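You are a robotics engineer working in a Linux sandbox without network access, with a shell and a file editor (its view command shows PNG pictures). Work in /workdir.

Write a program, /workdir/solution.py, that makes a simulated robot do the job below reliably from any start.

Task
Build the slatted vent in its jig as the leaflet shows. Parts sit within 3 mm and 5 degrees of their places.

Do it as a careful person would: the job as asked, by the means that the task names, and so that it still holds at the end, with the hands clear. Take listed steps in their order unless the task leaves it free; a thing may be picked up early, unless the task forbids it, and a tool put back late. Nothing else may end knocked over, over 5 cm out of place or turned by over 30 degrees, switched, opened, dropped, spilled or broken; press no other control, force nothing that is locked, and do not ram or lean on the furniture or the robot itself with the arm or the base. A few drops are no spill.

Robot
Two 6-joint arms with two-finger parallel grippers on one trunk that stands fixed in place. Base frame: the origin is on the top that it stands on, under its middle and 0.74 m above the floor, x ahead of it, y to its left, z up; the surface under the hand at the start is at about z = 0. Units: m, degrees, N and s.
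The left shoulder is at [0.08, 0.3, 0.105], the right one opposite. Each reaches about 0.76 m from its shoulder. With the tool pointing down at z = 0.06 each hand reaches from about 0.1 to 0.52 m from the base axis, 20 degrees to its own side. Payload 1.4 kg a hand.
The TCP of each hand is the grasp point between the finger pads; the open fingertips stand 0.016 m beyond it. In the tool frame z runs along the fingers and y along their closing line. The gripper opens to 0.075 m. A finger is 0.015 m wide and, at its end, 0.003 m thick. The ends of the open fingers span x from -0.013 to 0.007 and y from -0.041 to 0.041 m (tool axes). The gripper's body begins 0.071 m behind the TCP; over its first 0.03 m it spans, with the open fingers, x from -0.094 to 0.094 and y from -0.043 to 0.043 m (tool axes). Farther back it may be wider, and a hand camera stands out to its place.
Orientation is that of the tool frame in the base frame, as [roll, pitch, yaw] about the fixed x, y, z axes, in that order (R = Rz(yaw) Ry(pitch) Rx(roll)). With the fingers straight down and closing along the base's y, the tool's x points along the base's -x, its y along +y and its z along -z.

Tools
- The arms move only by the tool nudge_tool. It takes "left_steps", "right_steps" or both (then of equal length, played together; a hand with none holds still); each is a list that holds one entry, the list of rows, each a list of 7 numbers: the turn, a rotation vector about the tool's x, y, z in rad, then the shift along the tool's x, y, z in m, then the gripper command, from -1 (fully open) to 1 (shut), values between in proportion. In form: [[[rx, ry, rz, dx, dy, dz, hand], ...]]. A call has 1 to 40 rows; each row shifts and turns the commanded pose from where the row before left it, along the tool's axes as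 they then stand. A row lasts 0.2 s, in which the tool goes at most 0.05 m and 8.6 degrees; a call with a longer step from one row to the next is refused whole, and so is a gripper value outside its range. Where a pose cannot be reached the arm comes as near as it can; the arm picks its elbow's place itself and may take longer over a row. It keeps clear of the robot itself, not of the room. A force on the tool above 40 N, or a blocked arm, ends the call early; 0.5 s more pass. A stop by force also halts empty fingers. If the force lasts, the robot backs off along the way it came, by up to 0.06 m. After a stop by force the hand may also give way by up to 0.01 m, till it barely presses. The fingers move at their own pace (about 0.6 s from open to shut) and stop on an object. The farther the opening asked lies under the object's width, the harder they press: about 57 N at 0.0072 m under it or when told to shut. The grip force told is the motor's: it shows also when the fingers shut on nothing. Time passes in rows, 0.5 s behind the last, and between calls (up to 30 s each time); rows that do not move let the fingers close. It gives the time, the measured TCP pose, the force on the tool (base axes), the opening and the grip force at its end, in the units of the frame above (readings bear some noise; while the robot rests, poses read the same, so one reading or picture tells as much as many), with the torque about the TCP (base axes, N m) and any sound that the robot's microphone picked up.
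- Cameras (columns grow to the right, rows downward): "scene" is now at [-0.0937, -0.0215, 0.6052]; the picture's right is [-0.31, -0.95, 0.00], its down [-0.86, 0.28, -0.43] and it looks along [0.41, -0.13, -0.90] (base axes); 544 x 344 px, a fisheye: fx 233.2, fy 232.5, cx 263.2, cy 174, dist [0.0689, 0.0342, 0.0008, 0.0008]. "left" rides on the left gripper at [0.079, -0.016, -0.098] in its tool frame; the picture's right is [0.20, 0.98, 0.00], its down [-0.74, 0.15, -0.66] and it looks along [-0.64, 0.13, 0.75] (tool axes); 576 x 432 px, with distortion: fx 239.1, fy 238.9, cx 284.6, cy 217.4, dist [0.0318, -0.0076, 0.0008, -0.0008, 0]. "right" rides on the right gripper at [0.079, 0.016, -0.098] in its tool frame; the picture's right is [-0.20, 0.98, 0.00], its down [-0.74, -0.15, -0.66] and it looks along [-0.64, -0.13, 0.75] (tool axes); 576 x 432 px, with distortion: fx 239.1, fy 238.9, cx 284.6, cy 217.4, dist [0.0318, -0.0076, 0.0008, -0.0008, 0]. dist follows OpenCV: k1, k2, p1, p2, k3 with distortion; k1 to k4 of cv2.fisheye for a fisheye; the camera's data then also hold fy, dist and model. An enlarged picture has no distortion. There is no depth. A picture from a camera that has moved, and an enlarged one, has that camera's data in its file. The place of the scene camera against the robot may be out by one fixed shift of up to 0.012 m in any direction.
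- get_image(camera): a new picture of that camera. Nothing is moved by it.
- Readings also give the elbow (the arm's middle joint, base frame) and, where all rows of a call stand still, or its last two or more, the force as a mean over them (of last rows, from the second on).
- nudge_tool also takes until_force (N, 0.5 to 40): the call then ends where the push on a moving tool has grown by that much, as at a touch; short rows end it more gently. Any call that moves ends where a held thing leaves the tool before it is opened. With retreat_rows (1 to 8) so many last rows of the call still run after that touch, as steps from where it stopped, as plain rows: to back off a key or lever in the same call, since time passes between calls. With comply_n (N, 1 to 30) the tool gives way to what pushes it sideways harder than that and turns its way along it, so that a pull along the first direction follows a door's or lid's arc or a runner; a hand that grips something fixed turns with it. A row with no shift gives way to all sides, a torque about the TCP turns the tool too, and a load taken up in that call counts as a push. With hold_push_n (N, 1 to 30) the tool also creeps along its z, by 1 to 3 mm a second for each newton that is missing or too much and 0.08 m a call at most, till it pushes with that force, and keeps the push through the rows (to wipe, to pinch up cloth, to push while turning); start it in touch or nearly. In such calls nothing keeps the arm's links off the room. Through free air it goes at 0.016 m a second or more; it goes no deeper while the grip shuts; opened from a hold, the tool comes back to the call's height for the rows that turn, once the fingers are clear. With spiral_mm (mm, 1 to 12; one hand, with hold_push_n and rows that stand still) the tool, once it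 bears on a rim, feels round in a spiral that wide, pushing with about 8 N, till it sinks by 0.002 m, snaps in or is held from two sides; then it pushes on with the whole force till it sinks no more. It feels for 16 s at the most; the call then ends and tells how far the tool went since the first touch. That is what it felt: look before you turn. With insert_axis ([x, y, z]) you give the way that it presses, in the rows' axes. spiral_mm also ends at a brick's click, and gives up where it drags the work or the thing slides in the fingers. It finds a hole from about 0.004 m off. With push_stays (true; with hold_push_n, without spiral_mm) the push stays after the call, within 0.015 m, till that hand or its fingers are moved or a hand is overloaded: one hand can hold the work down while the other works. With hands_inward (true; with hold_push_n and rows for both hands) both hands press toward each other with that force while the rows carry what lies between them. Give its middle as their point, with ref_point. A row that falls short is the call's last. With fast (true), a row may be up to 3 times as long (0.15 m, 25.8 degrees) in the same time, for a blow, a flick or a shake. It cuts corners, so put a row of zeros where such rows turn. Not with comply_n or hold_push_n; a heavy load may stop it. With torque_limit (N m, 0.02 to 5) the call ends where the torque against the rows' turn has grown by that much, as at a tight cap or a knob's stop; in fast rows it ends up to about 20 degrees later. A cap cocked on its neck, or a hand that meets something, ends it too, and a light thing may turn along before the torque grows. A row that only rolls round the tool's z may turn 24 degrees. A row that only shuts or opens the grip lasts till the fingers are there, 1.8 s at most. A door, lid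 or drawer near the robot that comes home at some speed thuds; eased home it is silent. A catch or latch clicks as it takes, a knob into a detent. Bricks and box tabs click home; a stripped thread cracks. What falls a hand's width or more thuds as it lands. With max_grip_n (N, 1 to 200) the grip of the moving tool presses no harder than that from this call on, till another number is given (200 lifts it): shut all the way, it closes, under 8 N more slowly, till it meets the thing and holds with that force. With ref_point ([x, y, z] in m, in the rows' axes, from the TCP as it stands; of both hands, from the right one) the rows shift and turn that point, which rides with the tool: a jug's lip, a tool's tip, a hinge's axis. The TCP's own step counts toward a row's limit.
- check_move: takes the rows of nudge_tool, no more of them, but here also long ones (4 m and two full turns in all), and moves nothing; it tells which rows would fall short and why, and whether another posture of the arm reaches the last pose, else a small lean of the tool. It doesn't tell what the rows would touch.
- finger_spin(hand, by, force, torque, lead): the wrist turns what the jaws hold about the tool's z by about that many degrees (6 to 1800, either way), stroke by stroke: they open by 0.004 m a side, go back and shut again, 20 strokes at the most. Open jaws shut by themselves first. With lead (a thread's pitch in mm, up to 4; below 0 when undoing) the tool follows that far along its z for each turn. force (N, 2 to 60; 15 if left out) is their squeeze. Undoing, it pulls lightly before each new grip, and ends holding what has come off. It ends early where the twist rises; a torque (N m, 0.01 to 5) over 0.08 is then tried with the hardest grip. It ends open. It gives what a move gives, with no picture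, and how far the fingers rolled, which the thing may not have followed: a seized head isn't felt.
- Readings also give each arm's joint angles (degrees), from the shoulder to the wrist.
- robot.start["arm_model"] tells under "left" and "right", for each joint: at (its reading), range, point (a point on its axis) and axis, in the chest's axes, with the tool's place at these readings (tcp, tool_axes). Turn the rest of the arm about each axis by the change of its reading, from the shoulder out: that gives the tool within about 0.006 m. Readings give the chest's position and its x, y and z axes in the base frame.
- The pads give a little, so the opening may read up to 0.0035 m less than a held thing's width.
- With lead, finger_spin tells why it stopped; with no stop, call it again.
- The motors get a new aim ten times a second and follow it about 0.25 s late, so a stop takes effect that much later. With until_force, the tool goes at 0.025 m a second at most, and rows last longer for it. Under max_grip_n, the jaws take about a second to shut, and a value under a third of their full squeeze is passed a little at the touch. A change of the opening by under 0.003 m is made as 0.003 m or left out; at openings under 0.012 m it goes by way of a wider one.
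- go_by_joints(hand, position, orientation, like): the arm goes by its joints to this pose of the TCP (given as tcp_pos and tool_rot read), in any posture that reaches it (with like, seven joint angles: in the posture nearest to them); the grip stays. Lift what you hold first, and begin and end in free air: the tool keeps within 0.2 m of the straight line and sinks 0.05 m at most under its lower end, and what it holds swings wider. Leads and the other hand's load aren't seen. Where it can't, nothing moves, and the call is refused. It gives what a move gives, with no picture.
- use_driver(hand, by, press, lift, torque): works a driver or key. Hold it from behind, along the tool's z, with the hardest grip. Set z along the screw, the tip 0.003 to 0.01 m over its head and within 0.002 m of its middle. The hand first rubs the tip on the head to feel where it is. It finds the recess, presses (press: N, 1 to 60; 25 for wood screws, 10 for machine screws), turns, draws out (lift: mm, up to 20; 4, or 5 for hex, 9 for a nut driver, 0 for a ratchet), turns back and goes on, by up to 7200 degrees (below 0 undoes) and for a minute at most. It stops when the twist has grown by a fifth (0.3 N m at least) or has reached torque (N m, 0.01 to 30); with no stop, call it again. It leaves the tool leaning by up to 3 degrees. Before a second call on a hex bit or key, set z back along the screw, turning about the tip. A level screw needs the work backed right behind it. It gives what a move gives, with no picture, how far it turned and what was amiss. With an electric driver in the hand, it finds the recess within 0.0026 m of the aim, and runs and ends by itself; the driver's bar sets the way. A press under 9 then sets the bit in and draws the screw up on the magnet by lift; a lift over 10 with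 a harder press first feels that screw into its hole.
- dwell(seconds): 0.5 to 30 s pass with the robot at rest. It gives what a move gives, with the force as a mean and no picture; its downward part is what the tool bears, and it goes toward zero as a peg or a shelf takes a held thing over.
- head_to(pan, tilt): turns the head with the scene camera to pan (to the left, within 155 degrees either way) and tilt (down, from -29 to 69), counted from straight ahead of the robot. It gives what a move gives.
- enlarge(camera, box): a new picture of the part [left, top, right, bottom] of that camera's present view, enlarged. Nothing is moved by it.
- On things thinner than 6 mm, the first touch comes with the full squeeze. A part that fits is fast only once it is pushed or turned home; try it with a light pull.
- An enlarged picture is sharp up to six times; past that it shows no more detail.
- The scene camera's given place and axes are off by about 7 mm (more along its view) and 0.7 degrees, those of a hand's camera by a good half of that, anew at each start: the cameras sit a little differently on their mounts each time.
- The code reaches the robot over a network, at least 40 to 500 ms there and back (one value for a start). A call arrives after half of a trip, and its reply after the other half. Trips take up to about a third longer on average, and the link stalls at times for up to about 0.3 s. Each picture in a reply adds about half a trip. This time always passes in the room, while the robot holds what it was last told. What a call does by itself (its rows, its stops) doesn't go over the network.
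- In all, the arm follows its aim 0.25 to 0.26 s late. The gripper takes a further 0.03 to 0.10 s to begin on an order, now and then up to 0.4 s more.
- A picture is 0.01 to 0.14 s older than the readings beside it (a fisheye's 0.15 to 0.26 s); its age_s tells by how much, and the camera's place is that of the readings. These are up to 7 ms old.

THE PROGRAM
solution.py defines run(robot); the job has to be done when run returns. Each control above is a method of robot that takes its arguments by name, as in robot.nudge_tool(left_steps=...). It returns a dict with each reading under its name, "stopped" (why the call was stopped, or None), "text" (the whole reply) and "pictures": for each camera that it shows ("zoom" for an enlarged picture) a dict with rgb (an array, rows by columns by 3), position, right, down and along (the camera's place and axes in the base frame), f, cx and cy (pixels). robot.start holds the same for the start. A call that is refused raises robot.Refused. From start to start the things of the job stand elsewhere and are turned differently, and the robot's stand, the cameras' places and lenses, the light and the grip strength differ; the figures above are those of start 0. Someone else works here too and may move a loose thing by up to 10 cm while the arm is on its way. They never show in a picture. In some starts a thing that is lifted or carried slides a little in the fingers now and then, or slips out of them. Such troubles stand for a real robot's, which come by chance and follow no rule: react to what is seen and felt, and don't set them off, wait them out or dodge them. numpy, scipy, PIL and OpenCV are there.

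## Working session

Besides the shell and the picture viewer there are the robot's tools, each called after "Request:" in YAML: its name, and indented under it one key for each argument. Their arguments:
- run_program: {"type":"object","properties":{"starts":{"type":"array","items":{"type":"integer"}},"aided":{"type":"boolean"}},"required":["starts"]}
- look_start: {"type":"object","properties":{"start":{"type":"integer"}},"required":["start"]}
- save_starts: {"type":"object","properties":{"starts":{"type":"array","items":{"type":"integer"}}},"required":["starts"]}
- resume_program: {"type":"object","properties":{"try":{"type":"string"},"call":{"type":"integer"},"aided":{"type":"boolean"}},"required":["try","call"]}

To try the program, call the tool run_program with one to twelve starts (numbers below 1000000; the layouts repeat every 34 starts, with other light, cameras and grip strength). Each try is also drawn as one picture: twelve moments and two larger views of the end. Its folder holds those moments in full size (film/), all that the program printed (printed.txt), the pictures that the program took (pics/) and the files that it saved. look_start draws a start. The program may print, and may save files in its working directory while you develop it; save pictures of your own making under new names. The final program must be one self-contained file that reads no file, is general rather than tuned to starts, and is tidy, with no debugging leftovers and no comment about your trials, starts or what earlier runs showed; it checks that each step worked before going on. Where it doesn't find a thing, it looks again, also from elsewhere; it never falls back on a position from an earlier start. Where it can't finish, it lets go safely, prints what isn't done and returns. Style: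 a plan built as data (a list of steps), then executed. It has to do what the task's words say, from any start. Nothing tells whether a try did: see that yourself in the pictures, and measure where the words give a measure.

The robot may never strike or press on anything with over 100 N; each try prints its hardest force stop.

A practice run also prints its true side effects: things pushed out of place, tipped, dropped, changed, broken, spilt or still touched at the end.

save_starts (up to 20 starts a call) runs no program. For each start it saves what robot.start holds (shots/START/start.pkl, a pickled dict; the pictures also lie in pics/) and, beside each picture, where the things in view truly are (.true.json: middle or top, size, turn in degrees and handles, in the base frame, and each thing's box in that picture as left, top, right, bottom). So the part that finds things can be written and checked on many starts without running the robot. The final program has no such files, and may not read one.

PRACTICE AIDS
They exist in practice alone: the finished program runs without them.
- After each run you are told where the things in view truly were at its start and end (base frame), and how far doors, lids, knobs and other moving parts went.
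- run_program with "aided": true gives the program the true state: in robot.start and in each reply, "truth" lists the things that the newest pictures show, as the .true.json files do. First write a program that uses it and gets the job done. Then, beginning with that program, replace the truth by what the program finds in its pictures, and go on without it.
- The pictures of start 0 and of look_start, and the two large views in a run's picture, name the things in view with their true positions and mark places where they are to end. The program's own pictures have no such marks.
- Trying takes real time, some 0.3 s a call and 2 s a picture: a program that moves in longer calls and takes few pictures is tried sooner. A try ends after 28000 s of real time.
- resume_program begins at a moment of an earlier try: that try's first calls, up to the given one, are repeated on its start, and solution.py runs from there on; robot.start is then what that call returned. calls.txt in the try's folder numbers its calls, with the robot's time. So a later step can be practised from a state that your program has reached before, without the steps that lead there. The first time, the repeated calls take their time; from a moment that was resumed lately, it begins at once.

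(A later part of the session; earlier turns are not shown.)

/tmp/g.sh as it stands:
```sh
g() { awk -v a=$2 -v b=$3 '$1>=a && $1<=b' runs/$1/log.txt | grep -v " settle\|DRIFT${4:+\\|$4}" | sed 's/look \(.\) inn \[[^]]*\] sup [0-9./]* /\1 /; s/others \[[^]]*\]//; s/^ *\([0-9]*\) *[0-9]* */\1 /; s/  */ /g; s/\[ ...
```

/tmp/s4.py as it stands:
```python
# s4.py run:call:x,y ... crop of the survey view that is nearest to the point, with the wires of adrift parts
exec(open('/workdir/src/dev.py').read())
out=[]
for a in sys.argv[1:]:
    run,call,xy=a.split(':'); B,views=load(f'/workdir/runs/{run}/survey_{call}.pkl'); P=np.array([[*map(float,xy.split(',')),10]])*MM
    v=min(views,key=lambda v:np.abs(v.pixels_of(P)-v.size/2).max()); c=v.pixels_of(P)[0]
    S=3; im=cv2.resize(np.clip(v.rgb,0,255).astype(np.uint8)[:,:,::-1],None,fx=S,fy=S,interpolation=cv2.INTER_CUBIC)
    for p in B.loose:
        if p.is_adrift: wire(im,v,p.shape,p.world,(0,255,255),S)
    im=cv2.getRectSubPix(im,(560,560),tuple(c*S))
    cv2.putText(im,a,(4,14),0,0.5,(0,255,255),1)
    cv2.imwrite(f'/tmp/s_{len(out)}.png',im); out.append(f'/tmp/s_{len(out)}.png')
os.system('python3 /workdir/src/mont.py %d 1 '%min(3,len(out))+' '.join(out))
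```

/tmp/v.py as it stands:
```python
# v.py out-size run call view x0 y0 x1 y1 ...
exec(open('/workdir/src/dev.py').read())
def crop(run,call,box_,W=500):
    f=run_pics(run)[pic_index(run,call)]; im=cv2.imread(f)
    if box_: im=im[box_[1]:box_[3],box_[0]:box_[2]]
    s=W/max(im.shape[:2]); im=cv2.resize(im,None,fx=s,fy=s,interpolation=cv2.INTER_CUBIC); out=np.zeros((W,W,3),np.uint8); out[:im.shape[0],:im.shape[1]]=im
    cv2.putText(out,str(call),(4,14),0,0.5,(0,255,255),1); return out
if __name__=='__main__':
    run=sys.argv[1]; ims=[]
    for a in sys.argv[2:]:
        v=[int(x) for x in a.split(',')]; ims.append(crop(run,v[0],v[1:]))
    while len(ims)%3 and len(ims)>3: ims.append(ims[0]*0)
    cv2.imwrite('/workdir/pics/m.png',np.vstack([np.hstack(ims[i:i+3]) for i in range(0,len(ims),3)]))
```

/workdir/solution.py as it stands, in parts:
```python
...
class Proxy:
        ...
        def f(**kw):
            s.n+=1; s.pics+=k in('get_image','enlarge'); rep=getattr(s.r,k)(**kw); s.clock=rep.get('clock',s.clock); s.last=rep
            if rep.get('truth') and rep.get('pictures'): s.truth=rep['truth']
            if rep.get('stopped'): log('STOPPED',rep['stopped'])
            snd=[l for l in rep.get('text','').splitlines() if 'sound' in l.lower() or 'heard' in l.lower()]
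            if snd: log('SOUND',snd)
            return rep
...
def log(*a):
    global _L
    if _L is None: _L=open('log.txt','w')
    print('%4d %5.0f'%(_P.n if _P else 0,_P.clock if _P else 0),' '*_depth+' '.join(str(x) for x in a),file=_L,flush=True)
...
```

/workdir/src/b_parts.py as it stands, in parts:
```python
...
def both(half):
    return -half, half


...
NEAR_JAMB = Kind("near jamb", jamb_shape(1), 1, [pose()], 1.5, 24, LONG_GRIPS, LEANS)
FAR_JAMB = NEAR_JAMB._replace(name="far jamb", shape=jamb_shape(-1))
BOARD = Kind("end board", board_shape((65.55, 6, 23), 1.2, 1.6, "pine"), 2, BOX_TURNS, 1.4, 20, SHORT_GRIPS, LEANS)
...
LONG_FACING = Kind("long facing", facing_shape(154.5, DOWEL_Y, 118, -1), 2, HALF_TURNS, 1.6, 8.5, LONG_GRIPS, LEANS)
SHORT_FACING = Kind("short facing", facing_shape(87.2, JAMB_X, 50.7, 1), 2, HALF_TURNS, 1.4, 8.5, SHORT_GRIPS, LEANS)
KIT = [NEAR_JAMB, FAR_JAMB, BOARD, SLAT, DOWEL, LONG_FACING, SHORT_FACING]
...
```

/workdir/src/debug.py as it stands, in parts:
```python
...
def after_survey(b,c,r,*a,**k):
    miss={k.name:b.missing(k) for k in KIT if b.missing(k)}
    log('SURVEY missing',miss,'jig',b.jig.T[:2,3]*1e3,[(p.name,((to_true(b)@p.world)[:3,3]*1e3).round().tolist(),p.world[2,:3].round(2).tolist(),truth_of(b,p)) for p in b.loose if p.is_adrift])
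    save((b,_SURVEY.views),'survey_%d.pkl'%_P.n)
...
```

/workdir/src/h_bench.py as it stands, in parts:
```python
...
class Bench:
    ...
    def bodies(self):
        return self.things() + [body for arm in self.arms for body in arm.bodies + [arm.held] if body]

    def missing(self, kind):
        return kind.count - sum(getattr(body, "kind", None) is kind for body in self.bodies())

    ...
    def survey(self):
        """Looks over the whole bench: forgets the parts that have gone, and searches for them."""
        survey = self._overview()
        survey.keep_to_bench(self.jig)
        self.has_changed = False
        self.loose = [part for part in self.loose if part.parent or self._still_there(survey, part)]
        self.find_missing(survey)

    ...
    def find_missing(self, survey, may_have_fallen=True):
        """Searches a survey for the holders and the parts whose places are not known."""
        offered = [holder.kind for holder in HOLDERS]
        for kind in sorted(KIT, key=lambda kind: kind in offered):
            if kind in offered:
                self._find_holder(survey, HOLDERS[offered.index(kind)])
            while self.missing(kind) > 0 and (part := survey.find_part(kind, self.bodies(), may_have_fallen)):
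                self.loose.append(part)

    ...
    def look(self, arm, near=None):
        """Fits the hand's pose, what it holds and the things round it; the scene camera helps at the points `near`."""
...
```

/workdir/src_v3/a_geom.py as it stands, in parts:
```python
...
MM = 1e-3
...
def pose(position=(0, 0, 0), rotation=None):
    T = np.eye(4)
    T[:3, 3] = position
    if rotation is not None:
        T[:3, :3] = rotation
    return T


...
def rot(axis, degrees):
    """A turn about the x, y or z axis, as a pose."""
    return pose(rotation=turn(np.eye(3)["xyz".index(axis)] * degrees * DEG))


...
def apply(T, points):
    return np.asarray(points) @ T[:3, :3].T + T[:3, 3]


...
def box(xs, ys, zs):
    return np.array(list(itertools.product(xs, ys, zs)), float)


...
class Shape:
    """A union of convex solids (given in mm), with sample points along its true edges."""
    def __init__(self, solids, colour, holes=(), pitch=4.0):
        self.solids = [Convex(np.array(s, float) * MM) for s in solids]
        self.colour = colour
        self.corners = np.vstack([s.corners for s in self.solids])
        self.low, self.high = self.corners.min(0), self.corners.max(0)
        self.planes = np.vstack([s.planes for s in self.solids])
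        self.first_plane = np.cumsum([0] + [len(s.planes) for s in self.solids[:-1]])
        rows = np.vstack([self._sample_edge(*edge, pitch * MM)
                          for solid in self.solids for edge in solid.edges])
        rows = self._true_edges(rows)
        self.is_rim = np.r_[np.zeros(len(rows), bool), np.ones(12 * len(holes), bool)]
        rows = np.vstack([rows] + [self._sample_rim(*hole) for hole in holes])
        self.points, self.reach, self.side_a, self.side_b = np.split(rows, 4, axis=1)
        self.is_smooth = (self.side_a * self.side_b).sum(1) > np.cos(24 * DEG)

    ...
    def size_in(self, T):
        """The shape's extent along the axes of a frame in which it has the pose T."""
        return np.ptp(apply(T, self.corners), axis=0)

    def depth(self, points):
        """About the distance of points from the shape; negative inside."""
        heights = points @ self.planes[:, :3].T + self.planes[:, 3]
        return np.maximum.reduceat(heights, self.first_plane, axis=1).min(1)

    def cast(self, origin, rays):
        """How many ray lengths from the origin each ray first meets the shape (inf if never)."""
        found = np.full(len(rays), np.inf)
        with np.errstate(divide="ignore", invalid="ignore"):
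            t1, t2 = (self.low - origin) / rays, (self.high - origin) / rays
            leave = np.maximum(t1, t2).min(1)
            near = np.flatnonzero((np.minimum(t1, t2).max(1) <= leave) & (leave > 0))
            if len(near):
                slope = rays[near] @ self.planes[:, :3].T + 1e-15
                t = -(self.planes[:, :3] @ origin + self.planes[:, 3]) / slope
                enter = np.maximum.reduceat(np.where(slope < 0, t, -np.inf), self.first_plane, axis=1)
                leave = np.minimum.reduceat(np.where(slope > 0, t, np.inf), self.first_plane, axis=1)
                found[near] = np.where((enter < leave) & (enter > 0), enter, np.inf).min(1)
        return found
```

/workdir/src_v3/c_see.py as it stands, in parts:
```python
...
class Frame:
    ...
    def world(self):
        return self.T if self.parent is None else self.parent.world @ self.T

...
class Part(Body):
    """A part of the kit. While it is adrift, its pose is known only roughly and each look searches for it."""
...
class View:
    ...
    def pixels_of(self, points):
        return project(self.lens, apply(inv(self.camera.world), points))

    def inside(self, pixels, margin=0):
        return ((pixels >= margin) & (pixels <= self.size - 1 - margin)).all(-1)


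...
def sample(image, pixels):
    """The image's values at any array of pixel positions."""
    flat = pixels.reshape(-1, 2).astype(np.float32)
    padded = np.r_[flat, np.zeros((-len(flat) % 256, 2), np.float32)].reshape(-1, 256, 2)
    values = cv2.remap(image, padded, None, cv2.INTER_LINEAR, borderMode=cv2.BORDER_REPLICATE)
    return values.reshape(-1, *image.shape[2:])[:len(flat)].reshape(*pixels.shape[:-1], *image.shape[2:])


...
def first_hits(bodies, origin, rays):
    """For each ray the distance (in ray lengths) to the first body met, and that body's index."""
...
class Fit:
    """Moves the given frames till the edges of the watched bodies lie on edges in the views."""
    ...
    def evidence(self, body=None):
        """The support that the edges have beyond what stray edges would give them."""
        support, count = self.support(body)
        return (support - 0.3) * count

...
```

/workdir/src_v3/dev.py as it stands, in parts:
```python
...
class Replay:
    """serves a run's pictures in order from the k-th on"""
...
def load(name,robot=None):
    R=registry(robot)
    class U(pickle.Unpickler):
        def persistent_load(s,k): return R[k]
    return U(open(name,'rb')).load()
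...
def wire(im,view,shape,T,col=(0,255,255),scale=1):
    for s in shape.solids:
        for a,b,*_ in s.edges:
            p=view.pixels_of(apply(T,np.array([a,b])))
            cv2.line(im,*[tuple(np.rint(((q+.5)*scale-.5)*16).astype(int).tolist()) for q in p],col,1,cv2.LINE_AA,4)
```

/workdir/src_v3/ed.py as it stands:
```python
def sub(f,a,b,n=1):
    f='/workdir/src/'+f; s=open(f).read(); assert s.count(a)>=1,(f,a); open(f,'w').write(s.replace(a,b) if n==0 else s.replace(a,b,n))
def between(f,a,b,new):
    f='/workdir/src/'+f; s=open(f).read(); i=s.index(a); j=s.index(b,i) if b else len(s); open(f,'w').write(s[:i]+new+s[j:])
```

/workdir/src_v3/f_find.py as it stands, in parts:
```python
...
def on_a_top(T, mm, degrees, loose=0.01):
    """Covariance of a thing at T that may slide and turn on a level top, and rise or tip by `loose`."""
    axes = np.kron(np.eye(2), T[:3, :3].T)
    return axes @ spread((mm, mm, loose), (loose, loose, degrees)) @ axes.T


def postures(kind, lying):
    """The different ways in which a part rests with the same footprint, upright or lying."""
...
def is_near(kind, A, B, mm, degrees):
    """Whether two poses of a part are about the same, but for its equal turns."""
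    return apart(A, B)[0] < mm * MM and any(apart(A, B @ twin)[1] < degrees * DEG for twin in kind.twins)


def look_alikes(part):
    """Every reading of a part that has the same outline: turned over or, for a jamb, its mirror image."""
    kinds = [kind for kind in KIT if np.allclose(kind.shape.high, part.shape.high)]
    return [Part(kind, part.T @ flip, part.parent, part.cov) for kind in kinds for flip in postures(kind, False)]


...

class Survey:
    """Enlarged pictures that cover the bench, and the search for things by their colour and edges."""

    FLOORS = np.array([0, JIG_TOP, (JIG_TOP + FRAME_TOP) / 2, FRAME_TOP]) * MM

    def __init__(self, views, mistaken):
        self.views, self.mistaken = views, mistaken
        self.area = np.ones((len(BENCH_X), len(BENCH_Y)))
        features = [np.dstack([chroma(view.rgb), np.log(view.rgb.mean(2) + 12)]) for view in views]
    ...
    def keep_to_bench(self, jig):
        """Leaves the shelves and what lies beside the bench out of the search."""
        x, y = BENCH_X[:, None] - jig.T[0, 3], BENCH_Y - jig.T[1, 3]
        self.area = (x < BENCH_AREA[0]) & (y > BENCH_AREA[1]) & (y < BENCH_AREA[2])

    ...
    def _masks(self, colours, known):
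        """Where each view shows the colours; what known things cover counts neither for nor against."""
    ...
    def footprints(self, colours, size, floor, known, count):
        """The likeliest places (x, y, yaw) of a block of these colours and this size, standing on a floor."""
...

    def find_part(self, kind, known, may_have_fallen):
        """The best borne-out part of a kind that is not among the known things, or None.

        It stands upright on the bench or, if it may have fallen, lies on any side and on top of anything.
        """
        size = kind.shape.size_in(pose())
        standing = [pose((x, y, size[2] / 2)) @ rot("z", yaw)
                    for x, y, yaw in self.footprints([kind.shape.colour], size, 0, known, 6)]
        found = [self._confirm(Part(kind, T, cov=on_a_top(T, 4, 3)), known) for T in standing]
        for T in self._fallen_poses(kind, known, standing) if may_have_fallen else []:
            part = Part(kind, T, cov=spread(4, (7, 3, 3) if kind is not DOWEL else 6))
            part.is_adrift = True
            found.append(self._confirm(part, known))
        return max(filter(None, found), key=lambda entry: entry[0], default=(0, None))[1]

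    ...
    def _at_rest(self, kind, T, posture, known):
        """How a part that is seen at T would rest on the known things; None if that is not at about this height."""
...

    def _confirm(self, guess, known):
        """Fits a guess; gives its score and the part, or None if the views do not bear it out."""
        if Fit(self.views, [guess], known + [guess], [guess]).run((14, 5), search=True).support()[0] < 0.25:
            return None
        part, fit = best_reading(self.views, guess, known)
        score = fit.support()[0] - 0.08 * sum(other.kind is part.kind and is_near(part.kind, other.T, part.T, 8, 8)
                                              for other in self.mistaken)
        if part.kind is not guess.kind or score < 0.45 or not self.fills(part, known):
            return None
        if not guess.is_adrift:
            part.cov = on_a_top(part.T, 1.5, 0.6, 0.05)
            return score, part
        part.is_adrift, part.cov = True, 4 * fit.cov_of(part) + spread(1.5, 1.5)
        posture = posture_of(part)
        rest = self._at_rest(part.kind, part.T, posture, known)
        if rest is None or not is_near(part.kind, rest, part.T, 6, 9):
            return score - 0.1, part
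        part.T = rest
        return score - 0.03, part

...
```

```bash
cd /workdir && cp -r src src_v4 && cat > /tmp/e.py <<'E'
exec(open('/workdir/src/ed.py').read())
sub('a_geom.py','''        self.colour = colour
        self.corners = np.vstack([s''','''        self.colour, self.holes = colour, holes
        self.corners = np.vstack([s''')
sub('a_geom.py','''    def cast(self, origin, rays):''','''    def face(self, up):
        """Points all over the side of the shape's box that faces most nearly that way, and where it is hollow."""
        axis = np.abs(up).argmax()
        spans = [np.arange(low + 0.75 * MM, high, 1.5 * MM) for low, high in zip(self.low, self.high)]
        spans[axis] = [self.high[axis] - 0.1 * MM if up[axis] > 0 else self.low[axis] + 0.1 * MM]
        points = box(*spans)
        bored = [np.linalg.norm(points / MM - centre, axis=1) < radius for centre, radius, _ in self.holes]
        return points, np.any(bored + [self.depth(points) > 0], axis=0)

    def cast(self, origin, rays):''')
between('f_find.py','def look_alikes(part):','class Survey:','''def look_alikes(kind):
    return [other for other in KIT if np.allclose(other.shape.high, kind.shape.high)]


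def shading(views, part, others):
    """How much darker the views are where the part's top should be hollow than where it should be whole."""
    points, hollow = part.shape.face(part.world[2, :3])
    points, total = apply(part.world, points), 0.0
    for view in views:
        eye, pixels = view.camera.world[:3, 3], view.pixels_of(points)
        shown = view.inside(pixels, 2) & (first_hits(others, eye, points - eye)[0] > 1)
        if (shown & ~hollow).any():
            light = np.log(sample(view.rgb, pixels[shown]).mean(1) + 12)
            darker = np.clip((np.median(light[~hollow[shown]]) - light) / 0.2, -1, 1)
            total += darker @ (hollow[shown] - hollow[shown].mean())
    return total


def best_reading(views, part, others, kinds):
    """Of the kinds and postures that have a part's outline, the one that the views bear out best, with its fit."""
    readings = [Part(kind, part.T @ flip, part.parent, part.cov) for kind in kinds for flip in postures(kind, False)]
    fits = [Fit(views, [reading], others + [reading], [reading]).run((4,)) for reading in readings]
    return max(zip(readings, fits), key=lambda pair: pair[1].evidence() + 2 * shading(views, pair[0], others))


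''')
sub('f_find.py','''    def find_part(self, kind, known, may_have_fallen):
        """The best borne-out part of a kind that is not among the known things, or None.
''','''    def find_part(self, kinds, known, may_have_fallen):
        """The best borne-out part that is of one of these like kinds and not among the known things, or None.
''')
sub('f_find.py','''        size = kind.shape.size_in(pose())
        standing =''','''        kind, size = kinds[0], kinds[0].shape.size_in(pose())
        standing =''')
sub('f_find.py','self._confirm(Part(kind, T, cov=on_a_top(T, 4, 3)), known)','self._confirm(Part(kind, T, cov=on_a_top(T, 4, 3)), kinds, known)')
sub('f_find.py','found.append(self._confirm(part, known))','found.append(self._confirm(part, kinds, known))')
sub('f_find.py','def _confirm(self, guess, known):','def _confirm(self, guess, kinds, known):')
sub('f_find.py','best_reading(self.views, guess, known)','best_reading(self.views, guess, known, kinds)')
sub('f_find.py','if part.kind is not guess.kind or score < 0.45','if score < 0.45')
sub('h_bench.py','''            while self.missing(kind) > 0 and (part := survey.find_part(kind, self.bodies(), may_have_fallen)):
                self.loose.append(part)''','''            while ((kinds := [other for other in look_alikes(kind) if self.missing(other) > 0])
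                   and (part := survey.find_part(kinds, self.bodies(), may_have_fallen))):
                self.loose.append(part)''')
E
python3 /tmp/e.py && cat src/ed.py && cat > /tmp/s8.py <<'E'
# readings at first surveys and at check_seated looks
exec(open('/workdir/src/dev.py').read())
import re
def table(views,part,others):
    R=[Part(kind, part.T @ flip, part.parent, part.cov) for kind in look_alikes(part.kind) for flip in postures(kind, False)]
    fits=[Fit(views,[o],others+[o],[o]).run((4,)) for o in R]
    ev=np.array([f.evidence() for f in fits]); sh=np.array([2*shading(views,o,others) for o in R])
    true=[i for i,o in enumerate(R) if o.kind is part.kind and is_near(part.kind,o.T,part.T,10,20)][0]
    rest=np.delete(np.arange(len(ev)),true); j=rest[np.argmax((ev+sh)[rest])]
    return '%+.0f%+.0f'%(ev[true]-ev[j],sh[true]-sh[j])+('!!' if ev[true]+sh[true]<ev[j]+sh[j]+10 else '')
KK=(NEAR_JAMB,FAR_JAMB,LONG_FACING,SHORT_FACING)
for run in sys.argv[1:]:
    d=f'/workdir/runs/{run}'; L=open(d+'/log.txt').read().splitlines()
    B,views=load(sorted(glob.glob(d+'/survey_*.pkl'),key=lambda f:int(f.split('_')[-1][:-4]))[0])
    out=[p.name[0]+p.name.split()[1][0]+table(views,p,[b for b in B.bodies() if b is not p]) for p in B.loose if p.kind in KK]
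    out.append('|')
    for i,l in enumerate(L):
        if ' SEATED ' in l and ('jamb' in l or 'facing' in l):
            name=l.split('SEATED ')[1].split(' out')[0]
            c=int([m for m in L[:i] if ' look ' in m][-1].split()[0])-1; b,arm,a,pics,st=load(d+'/lk/%04d.pkl'%c)
            arm.robot=b.robot=Replay(run,pics); fit=b.look(arm,*a); p=b.seated[name]
            out.append(p.name[0]+p.name.split()[1][0]+table(fit.views,p,[x for x in b.bodies() if x is not p]))
    print(run,' '.join(out),flush=True)
E
(python3 /tmp/s8.py $(ls runs | grep ^020) > /tmp/o1.txt 2>&1 &) ; python3 /tmp/s8.py $(ls runs | grep ^021); sleep 15; cat /tmp/o1.txt
```

```text
def sub(f,a,b,n=1):
    f='/workdir/src/'+f; s=open(f).read(); assert s.count(a)>=1,(f,a); open(f,'w').write(s.replace(a,b) if n==0 else s.replace(a,b,n))
def between(f,a,b,new):
    f='/workdir/src/'+f; s=open(f).read(); i=s.index(a); j=s.index(b,i) if b else len(s); open(f,'w').write(s[:i]+new+s[j:])
021_start10 nj+33+205 fj+40+259 lf+80+1352 lf+31+446 sf+71-79!! sf+100-9 | nj+20+275 fj+93+169
021_start11 nj+36+252 fj+81+286 lf+74+1354 lf+65+778 sf+75-37 sf+69-74!! | nj+21+323 fj+84+216 lf+47-1012!! lf+49-619!! sf+21-270!! sf+34-84!!
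021_start13 nj+39+248 fj+76+279 lf+66+1095 lf+57+966 sf+48+5 sf+58-8 | nj+20+259 fj+86+186
021_start16 nj+48+233 fj+20+129 lf+41+680 lf+61+1833 sf+65-27 sf+78-18 | nj+19+265 fj+77+235 lf+53-374!! lf+51-390!! sf+44+710 sf+38+1246
021_start17 nj+41+198 fj+70+274 lf+23+399 lf+79+1195 sf+69-178!! sf+68-114!! | nj+18+215 fj+97+147 lf+54-602!! lf+41-975!! sf+22-194!! sf+40+1691
021_start18 nj+38+210 fj+47+262 lf+39+846 lf+37+431 sf+58-195!! sf+86-38 | nj+18+268 fj+80+183
021_start19 nj+17+156 fj+41+287 lf+67+1543 lf+69+1320 sf+53-90!! sf+86-56 | nj+18+243 fj+92+167
021_start2 nj+11-61!! fj+13+143 lf+34+888 lf+72+1000 sf+91+34 sf+43-47!! | nj+20+228 fj+85+182 lf+49-952!! lf+46-66!! sf+34+968 sf+45+1219
021_start3 nj+41+210 fj+65+274 lf+18+377 lf+42+908 sf+61-169!! sf+59-88!! | nj+19+266 fj+99+207 lf+50-587!! lf+43-636!! sf+31-122!! sf+53+1236
021_start4 nj+21+107 fj+42+265 lf+67+1215 lf+68+1009 sf+66-3 sf+73+81 | nj+20+269 fj+88+317 lf+46-713!! lf+33+212 sf+22+893 sf+40+1045 sf+27-597!! sf+32-266!! sf+20-344!! sf+18-701!! sf+16-681!! sf+17-316!!
021_start5 nj+43+189 fj+46+244 lf+21+442 lf+75+1097 sf+72-112!! sf+71-93!! | nj+18+216 fj+89+161 lf+53-1042!! lf+46-1206!! sf+28-95!! sf+50+1339
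021_start8 nj+35+214 fj+50+254 lf+75+1556 lf+22+451 sf+60-28 sf+41-29 | nj+19+274 fj+97+221 lf+48-604!! lf+54-735!! sf+27-117!! sf+47+1397
020_start0 nj+116+301 fj+85+275 lf+64+1048 lf+60+895 sf+56-134!! sf+83+24 | nj+16+273 fj+102+205 lf+47-672!! lf+49-763!! sf+31-112!! sf+47+1122
020_start1 nj+38+205 fj+46+259 lf+71+1053 lf+19+375 sf+71-64!! sf+66+83 | nj+19+268 fj+90+222 lf+48-474!! lf+53-891!! sf+34-127!! sf+48+1135
020_start12 nj+7+134 fj+5+140 lf+65+1093 lf+62+1042 sf+40-16 sf+66-38 | nj+18+243 fj+75+183 lf+53-894!! lf+45-123!! sf+36+998 sf+43+1213
020_start14 nj+36+225 fj+81+272 lf+74+1266 lf+40+541 sf+94-100!! sf+61-114!! | nj+19+274 fj+92+214 lf+43-575!! lf+46-835!! sf+19-205!! sf+52+1404
020_start15 nj+36+249 fj+71+288 lf+38+572 lf+45+743 sf+68-35 sf+65-84!! | nj+19+243 fj+84+187 lf+52-745!! lf+45-1211!! sf+23-146!! sf+53+1218
020_start16 nj+49+242 fj+20+129 lf+40+691 lf+62+1846 sf+65-26 sf+80-25 | nj+21+282 fj+79+197 lf+50-427!!
020_start17 nj+41+189 fj+63+266 lf+22+411 lf+79+1192 sf+71-160!! sf+69-88!! | nj+19+211 fj+97+116 lf+55-563!! lf+50-1464!! sf+21-153!! sf+35+1281
020_start18 nj+38+203 fj+47+252 lf+40+852 lf+35+430 sf+60-189!! sf+90-19 | nj+17+282 fj+83+175 lf+52-921!! lf+46-634!! sf+20+1346 sf+44+1458
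020_start4 nj+21+107 fj+42+265 lf+67+1214 lf+68+1007 sf+66-2 sf+72+82 | nj+18+272 fj+96+354 lf+45-717!! lf+34+199 sf+4+1398 sf+40+1037
020_start6 nj+44+147 fj+22+235 lf+72+1268 lf+62+1040 sf+79-5 sf+80-46 | nj+21+245 fj+96+196 lf+45-984!! lf+39-564!! sf+23+1483 sf+43+1118
020_start7 nj+37+204 fj+61+266 lf+73+992 lf+50+741 sf+30-73!! sf+65-126!! | nj+18+278 fj+101+227 lf+54-293!! lf+53-412!! sf+23-83!! sf+45+1205
020_start9 nj+38+228 fj+77+260 lf+34+377 lf+74+1296 sf+60+25 sf+53+58 | nj+15+301 fj+95+122 lf+43-1003!! lf+50-1511!! sf+22-224!! sf+33+1582
```

```bash
cd /workdir && grep -H "SURVEY.*jamb', \[" runs/*/log.txt | sed 's/SURVEY missing//; s/jig \[[^]]*\]//' | cut -c1-260; ./ev 021_start13 021_start11
```

```text
runs/019_start10/log.txt: 102   221    {}  [('far jamb', [420.0, -11.0, 26.0], [-0.01, -1.0, -0.07], 'est-true [ 0.5 -0.3 -0.1] y-82.0 t94'), ('end board', [439.0, 55.0, 40.0], [-0.16, 0.98, -0.06], 'est-true [-31.3  -2.3  34.1] y157.0 t90')]
runs/019_start3/log.txt: 137   287    {'end board': 1}  [('far jamb', [439.0, 37.0, 22.0], [-0.0, -1.0, 0.07], 'est-true [-0.   0.3  0.3] y-92.0 t87')]
runs/019_start3/log.txt: 138   287    {'end board': 1}  [('far jamb', [439.0, 37.0, 22.0], [-0.0, -1.0, 0.07], 'est-true [-0.   0.3  0.3] y-92.0 t87')]
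runs/019_start3/log.txt: 139   287    {'end board': 1}  [('far jamb', [439.0, 37.0, 22.0], [-0.0, -1.0, 0.07], 'est-true [-0.   0.3  0.3] y-92.0 t87')]
runs/019_start3/log.txt: 140   287    {'end board': 1}  [('far jamb', [439.0, 37.0, 22.0], [-0.0, -1.0, 0.07], 'est-true [-0.   0.3  0.3] y-92.0 t87')]
runs/019_start3/log.txt: 141   287    {'end board': 1}  [('far jamb', [439.0, 37.0, 22.0], [-0.0, -1.0, 0.07], 'est-true [-0.   0.3  0.3] y-92.0 t87')]
runs/019_start3/log.txt: 142   287    {'end board': 1}  [('far jamb', [439.0, 37.0, 22.0], [-0.0, -1.0, 0.07], 'est-true [-0.   0.3  0.3] y-92.0 t87')]
runs/019_start3/log.txt: 143   287    {'end board': 1}  [('far jamb', [439.0, 37.0, 22.0], [-0.0, -1.0, 0.07], 'est-true [-0.   0.3  0.3] y-92.0 t87')]
runs/019_start3/log.txt: 144   287    {'end board': 1}  [('far jamb', [439.0, 37.0, 22.0], [-0.0, -1.0, 0.07], 'est-true [-0.   0.3  0.3] y-92.0 t87')]
runs/019_start3/log.txt: 145   287    {'end board': 1}  [('far jamb', [439.0, 37.0, 22.0], [-0.0, -1.0, 0.07], 'est-true [-0.   0.3  0.3] y-92.0 t87')]
runs/019_start3/log.txt: 162   341   {'end board': 1}  [('far jamb', [436.0, 88.0, 22.0], [0.0, -1.0, 0.06], 'est-true [-0.1  0.4 -0.2] y-90.0 t87')]
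runs/019_start3/log.txt: 163   341   {'end board': 1}  [('far jamb', [436.0, 88.0, 22.0], [0.0, -1.0, 0.06], 'est-true [-0.1  0.4 -0.2] y-90.0 t87')]
runs/019_start3/log.txt: 164   341   {'end board': 1}  [('far jamb', [436.0, 88.0, 22.0], [0.0, -1.0, 0.06], 'est-true [-0.1  0.4 -0.2] y-90.0 t87')]
runs/019_start3/log.txt: 165   341   {'end board': 1}  [('far jamb', [436.0, 88.0, 22.0], [0.0, -1.0, 0.06], 'est-true [-0.1  0.4 -0.2] y-90.0 t87')]
runs/019_start3/log.txt: 166   341   {'end board': 1}  [('far jamb', [436.0, 88.0, 22.0], [0.0, -1.0, 0.06], 'est-true [-0.1  0.4 -0.2] y-90.0 t87')]
runs/019_start3/log.txt: 167   341   {'end board': 1}  [('far jamb', [436.0, 88.0, 22.0], [0.0, -1.0, 0.06], 'est-true [-0.1  0.4 -0.2] y-90.0 t87')]
runs/019_start3/log.txt: 168   341   {'end board': 1}  [('far jamb', [436.0, 88.0, 22.0], [0.0, -1.0, 0.06], 'est-true [-0.1  0.4 -0.2] y-90.0 t87')]
runs/019_start3/log.txt: 169   341   {'end board': 1}  [('far jamb', [436.0, 88.0, 22.0], [0.0, -1.0, 0.06], 'est-true [-0.1  0.4 -0.2] y-90.0 t87')]
runs/019_start3/log.txt: 170   341   {'end board': 1}  [('far jamb', [436.0, 88.0, 22.0], [0.0, -1.0, 0.06], 'est-true [-0.1  0.4 -0.2] y-90.0 t87')]
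runs/021_start13/log.txt: 125   265    {}  [('far jamb', [278.0, 264.0, 33.0], [-0.06, 0.06, -1.0], 'est-true [-107.1   93.1  -23.4] y-42.0 t17')]
021_start13 2447 4152 END real 3444s [near jamb@32 44:the left arm was stopped (stopped in row 6 (left hand): the ] [far jamb@90 e3 f12 w3 107:the left arm was stopped (stopped in row 9 (left hand): the  118:missing {'far jamb': 1} 147:HAND_OVER 156:the far jamb is not to be seen in the left hand 160:SET_DOWN slid10/3 slid3/2 slid3/0 slid3/2] [right B@318 e1 f10 w0 337:INJECT 339:injected drop 361:HAND_OVER 374:DRIFT] [near left D@610 625:INJECT 627:injected drop 639:missing {'dowel': 1} 693:the dowel is not where it was 704:missing {'dowel': 1} 716:the dowel is not where it was 727:missing {'dowel': 1}] [far left D@841 848:missing {'dowel': 1} 867:the dowel is not where it was 878:missing {'dowel': 1} 907:the dowel is not where it was 918:missing {'dowel': 1}] [near right D@1045 1052:missing {'dowel': 1} 1081:the dowel is not where it was 1092:missing {'dowel': 1}] [far right D@1211 1217:missing {'dowel': 1} 1252:no hand can bring the far right dowel to its place 1263:missing {'dowel': 1} 1340:no hand can bring the far right dowel to its place 1351:missing {'dowel': 1} 1428:no hand can bring the far right dowel to its place 1439:missing {'dowel': 1} 1516:no hand can bring the far right dowel to its place 1527:missing {'dowel': 1}]
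021_start11 837 1609 END real 1674s [near jamb@32 e1 f5 w2 42:the left arm was stopped (stopped in row 8 (left hand): the  slid6/0] [far jamb@105 slid15/2 123:DRIFT] [left B@145 slid4/0] [right B@186 190:DRIFT] [slat 4@317 e1 f11 w0 330:INJECT 332:injected drop 354:HAND_OVER] [far right D@571 slid3/2] [near long F@615 626:the left arm was stopped (stopped in row 8 (left hand): the  653:INJECT 655:injected drop] [left short F@733 slid3/0] [right short F@791 795:DRIFT]
```

```bash
cd /workdir && source /tmp/g.sh; W=190 g 021_start13 98 182 " go \| lower\| opening" | head -70; python3 /tmp/s4.py 021_start13:118:300,230 021_start13:125:280,260
```

```text
98 l part 0.73/153 [-14.6 0.4 -36.4| 0.59 7.80 -0.19] est-true [0.2 -0.2 -0. ] y-2.0 t0
100 l part 0.65/156 [-1.5 -0.3 -1.9|-0.19 0.46 -0.17] est-true [0.4 0.1 -0. ] y-2.0 t0
102 l part 0.65/152 [-0.2 -0.4 1.8|-0.25 -0.39 -0.19] est-true [0.3 0.3 -0. ] y-2.0 t0
104 l held 0.66/87 [-0.1 0.1 1.5|-0.31 -0.44 -0.12] est-true [0.3 0.7 -0.4] y-2.0 t0
105 follow  F[0. 0. -1.]
106 l held 0.64/86 [-0.0 0.0 1.6|-0.29 -0.55 -0.06] est-true [-0.5 0.4 0.7] y-2.0 t1
106 INSERT [389. 5. 35.] left cost 0.5 z [0.17 0. -0.98] tip [0. 0. -0.] tilt 0 open 28 short 0
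107 STOPPED stopped in row 9 (left hand): the held thing left the tool; the commanded pose is now the measured one
107 SETBACK the left arm was stopped (stopped in row 9 (left hand): the held thing left the tool; the commanded pose is now the measured one)
107 RECOVER
114 presence -117.1
114 SEARCH
118 SURVEY missing {'far jamb': 1} jig [319.4 4.84] []
121 look l inn [-0.6 0.9 -1.2| 0.04 -0.36 -0.12] sup 0.55/906
122 SURVEY missing {'far jamb': 1} jig [319.4 4.84] []
124 look l inn [-0.6 -0.5 0.7|-0.11 -0.22 0.06] sup 0.55/557
125 SURVEY missing {} jig [319.4 4.84] [('far jamb', [278.0, 264.0, 33.0], [-0.06, 0.06, -1.0], 'est-true [-107.1 93.1 -23.4] y-42.0 t17')]
125 PICK far jamb at [285. 269. 33.] up [-0.06 0.06 -1. ] left cost 0.0 z [-0. -0. 1.] tip [-0. 0. -7.] tilt 0 open 38 short 0
127 l part 0.51/222 [3.4 -5.0 75.0|-0.45 -4.23 -0.37] est-true [-107.7 93.2 -23.9] y-42.0 t17
129 l part 0.53/204 [19.0 -5.6 43.9|-0.26 -0.12 0.20] est-true [-103.2 94.6 -35.9] y-42.0 t17
131 l part 0.47/60 [25.9 -14.7 41.8|-0.00 1.21 0.11] est-true [-104.1 94.7 -36.3] y-42.0 t17
133 l part 0.46/60 [25.3 -14.2 44.4| 0.03 0.14 0.36] est-true [-103.3 94.6 -38.2] y-42.0 t17
135 l part 0.48/58 [28.3 -14.9 43.0|-0.35 1.02 0.38] est-true [-103.8 94.9 -37.7] y-42.0 t17
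137 l part 0.47/60 [26.3 -13.4 44.9|-0.22 0.28 0.76] est-true [-102.9 94.6 -38.8] y-42.0 t17
139 l part 0.47/59 [28.9 -14.9 42.7|-0.37 1.19 0.06] est-true [-104. 95. -37.4] y-42.0 t17
141 l part 0.39/57 [1.3 -0.5 2.7|-6.41 -12.54 0.41] est-true [-103.3 95.2 -39.8] y-42.0 t17
143 l part 0.38/55 [-1.0 0.8 -1.0|-6.95 -14.33 0.56] est-true [-103.2 95.4 -40.3] y-42.0 t17
145 l held 0.06/80 [-1.0 0.1 -1.1| 0.03 -14.40 -0.02] est-true [-104.9 94.9 -40.3] y-42.0 t14
146 follow  F[1. 1. 0.]
147 l held 0.06/79 [-1.5 0.1 -1.0|-0.13 -14.22 0.30] est-true [-106.4 95. -29.3] y-42.0 t9
147 HAND_OVER [260. 0. 200.] right cost 0.9 z [-0. 0. -1.] tip [20. 0. -1.] tilt 0 open 40 short 0
149 l held 0.06/81 [18.6 0.2 -7.1|178.51 -0.08 -22.31] est-true [67.6 20.4 -126.8] y-157.0 t79
152 r part 0.36/134 [-3.1 3.6 -57.2| 1.29 -0.24 -1.52] est-true [68.1 12.9 -124.4] y-157.0 t79
153 follow  F[-2. -3. 2.]
154 r part 0.30/147 [-0.5 -1.8 -38.4|-1.62 0.02 -1.16] est-true [65.3 10.5 -128.6] y-157.0 t79
155 follow  F[1. -0. -2.]
156 r part 0.29/158 [-0.6 3.5 -37.8| 0.25 0.07 0.02] est-true [65.5 9.7 -129.4] y-157.0 t79
156 SETBACK the far jamb is not to be seen in the left hand
156 RECOVER
159 WITHDRAW
160 follow  F[-1. 0. -0.]
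160 SET_DOWN [180. 55. 23.] left cost 0.5 z [0.25 -0. 0.97] tip [-1. 3. -16.] tilt 0 open 44 short 0
164 SLID [-1.1 3.2 -9.9| 0.91 0.29 3.06]
164 l held 0.12/82 [-1.2 2.9 -10.2| 0.87 0.58 4.12] seat [3.8 -5.2 49.6|-3.42 -0.94 -3.37] est-true [5.5 143.1 16.6] y-93.0 t10
164 ENTER
168 l held 0.09/441 [-1.2 2.6 -12.8| 2.84 0.44 4.18] seat [0.9 -15.1 18.1|-4.89 1.33 0.31] est-true [-4.5 145.2 7.1] y-89.0 t4
171 SLID [0.2 0.7 2.9|-1.93 -0.11 -1.12]
171 l held 0.09/416 [-1.1 2.6 -10.6| 0.63 -0.20 3.21] seat [3.8 -14.5 16.4|-4.95 -2.29 0.63] est-true [-2.6 145.8 4.4] y-89.0 t5
174 l held 0.09/431 [-0.2 2.7 -8.9| 0.07 -0.28 2.50] seat [4.1 -7.1 16.5|-3.77 -2.14 1.05] est-true [-1.2 146.2 4.5] y-90.0 t5
177 l held 0.10/422 [-1.3 3.7 -10.2| 1.16 0.52 4.10] seat [3.9 -4.9 19.3|-2.15 -0.67 -1.23] est-true [0.6 145.4 6.3] y-90.0 t5
180 l held 0.11/447 [-1.3 3.6 -8.5| 0.39 0.87 3.34] seat [0.7 -3.6 17.8|-1.54 -0.80 0.30] est-true [-0.6 145.7 4.8] y-90.0 t5
```

View /workdir/pics/m.png

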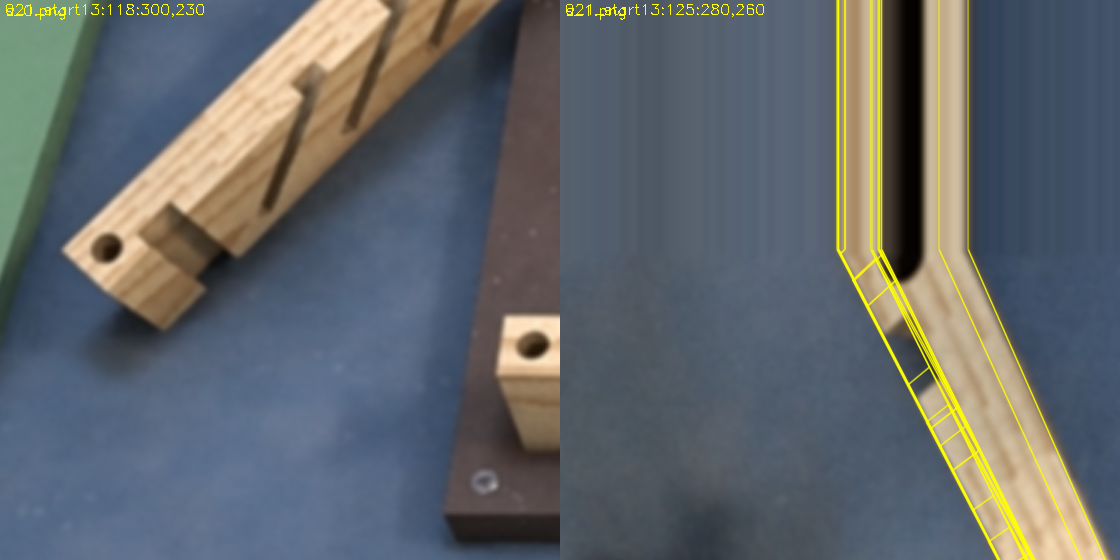

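```bash
cd /workdir && python3 /tmp/v.py 021_start13 114 117 124 && cat /tmp/s1.py
```

```text
exec(open('/workdir/src/dev.py').read())
out=[]
for a in sys.argv[1:]:
    run,call=a.split(':'); B,views=load(f'/workdir/runs/{run}/survey_{call}.pkl')
    v=views[2] if len(views)>1 else views[0]
    im=np.clip(v.rgb,0,255).astype(np.uint8)[:,:,::-1].copy()
    for p in B.loose:
        if p.parent is None: wire(im,v,p.shape,p.world,(0,255,255) if p.is_adrift else (255,255,0))
    cv2.imwrite(f'/tmp/s_{len(out)}.png',im); out.append(f'/tmp/s_{len(out)}.png'); print(im.shape)
os.system('python3 /workdir/src/mont.py 2 1 '+' '.join(out))
```

View /workdir/pics/m.png

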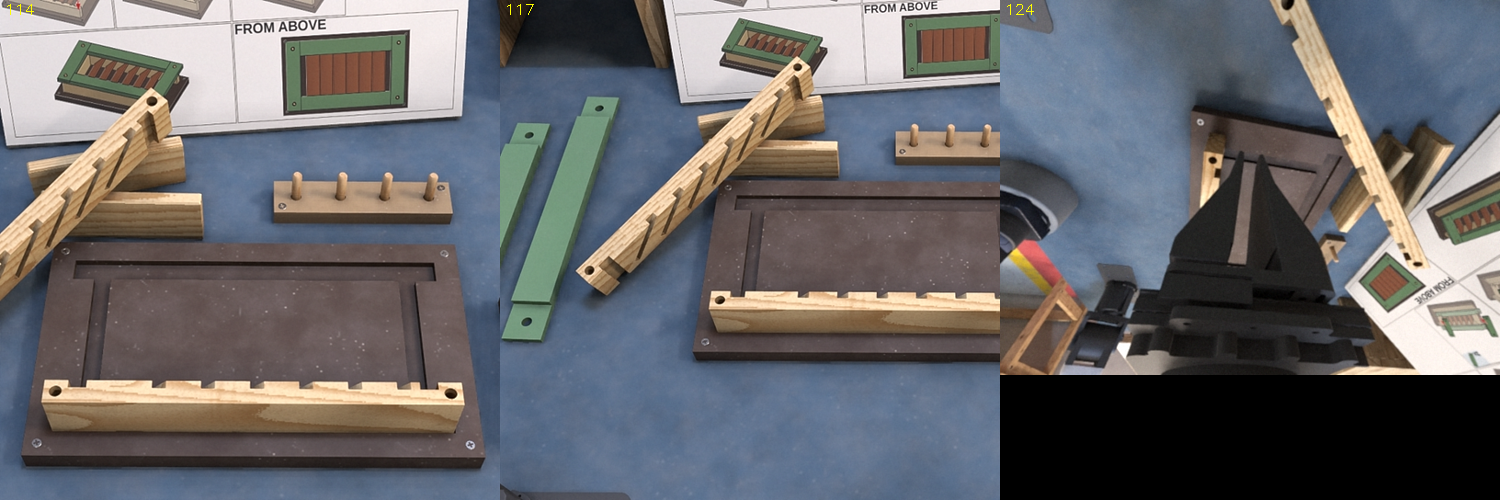

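```bash
cd /workdir && cat > /tmp/e.py <<'E'
exec(open('/workdir/src/ed.py').read())
between('f_find.py','def shading(','class Survey:','''def shading(views, part, others):
    """How much darker the views are where an upright jamb's top should be hollow than where it should be whole."""
    if len(look_alikes(part.kind)) < 2 or abs(part.world[2, 2]) < 0.7:
        return 0.0
    points, hollow = part.shape.face(part.world[2, :3])
    points, total = apply(part.world, points), 0.0
    for view in views:
        eye, pixels = view.camera.world[:3, 3], view.pixels_of(points)
        shown = view.inside(pixels, 2) & (first_hits(others, eye, points - eye)[0] > 1)
        if (shown & ~hollow).any():
            light = np.log(sample(view.rgb, pixels[shown]).mean(1) + 12)
            darker = np.clip((np.median(light[~hollow[shown]]) - light) / 0.2, -1, 1)
            total += darker @ (hollow[shown] - hollow[shown].mean())
    return total


def best_reading(views, part, others, kinds):
    """Of the kinds and postures that have a part's outline, the one that the views bear out best, with its fit."""
    readings = [Part(kind, part.T @ flip, part.parent, part.cov) for kind in kinds for flip in postures(kind, False)]
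    fits = [Fit(views, [reading], others + [reading], [reading]).run((4,)) for reading in readings]
    return max(zip(readings, fits), key=lambda pair: pair[1].evidence() + 2 * shading(views, pair[0], others))


''')
E
python3 /tmp/e.py; cat > /tmp/t1.py <<'E'
exec(open('/workdir/src/dev.py').read())
B,views=load('/workdir/runs/021_start13/survey_118.pkl'); S=Survey(views,[]); S.keep_to_bench(B.jig); known=B.bodies(); kind=FAR_JAMB
v=views[2]; im=np.clip(v.rgb,0,255).astype(np.uint8)[:,:,::-1].copy()
print([(p.name,(p.world[:3,3]*1e3).round()) for p in B.loose if p.kind is BOARD])
for lying, floor in itertools.product((False, True), S.FLOORS):
    posture = postures(kind, lying)[0]; size = kind.shape.size_in(posture)
    for x, y, yaw in S.footprints([kind.shape.colour], size, floor, known, 3):
        T0=pose((x, y, floor + size[2] / 2)) @ rot("z", yaw) @ posture
        T = S._at_rest(kind, T0, posture, known)
        print(lying,floor,'%.0f %.0f %.0f'%(x*1e3,y*1e3,yaw),None if T is None else ((T[:3,3]*1e3).round(),T[2,:3]))
        if T is not None: wire(im,v,Shape([box(both(145),both(9),both(23))],'pine'),T)
m=S._masks(['pine'],known)[2]
cv2.imwrite('pics/m.png',np.hstack([im,np.dstack([np.uint8(m.clip(0,1)*255)]*3)]))
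print([ (t['name'],t['centre'],t.get('yaw'),t.get('tilt')) for t in json.load(open('runs/021_start13/lk/0121.json')) if 'jamb' in t['name'] or 'board' in t['name']])
E
python3 /tmp/t1.py
```

```text
[('end board', array([443., 115.,  23.])), ('end board', array([492., 132.,  23.]))]
False 0.0 410 191 148 None
False 0.0 444 170 148 None
False 0.0 352 229 145 None
False 0.018000000000000002 442 700 0 None
False 0.018000000000000002 421 697 2 None
False 0.018000000000000002 401 696 2 None
False 0.038 449 688 2 None
False 0.038 539 689 2 None
False 0.038 397 680 5 None
False 0.058 440 662 2 None
False 0.058 522 666 2 None
False 0.058 502 665 2 None
True 0.0 416 198 148 None
True 0.0 352 246 142 None
True 0.0 421 207 155 None
True 0.018000000000000002 404 189 148 None
True 0.018000000000000002 388 686 0 None
True 0.018000000000000002 409 197 152 None
True 0.038 388 686 0 None
True 0.038 386 682 8 None
True 0.038 549 690 2 None
True 0.058 379 672 8 None
True 0.058 370 662 0 None
True 0.058 400 680 2 None
[('near jamb', [0.243, 0.0, 0.035], -90.0, 0), ('end board', [0.435, 0.11, 0.023], -1.0, 0), ('far jamb', [0.385, 0.171, 0.056], -42.0, 17), ('end board', [0.484, 0.127, 0.023], 15.0, 0)]
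```

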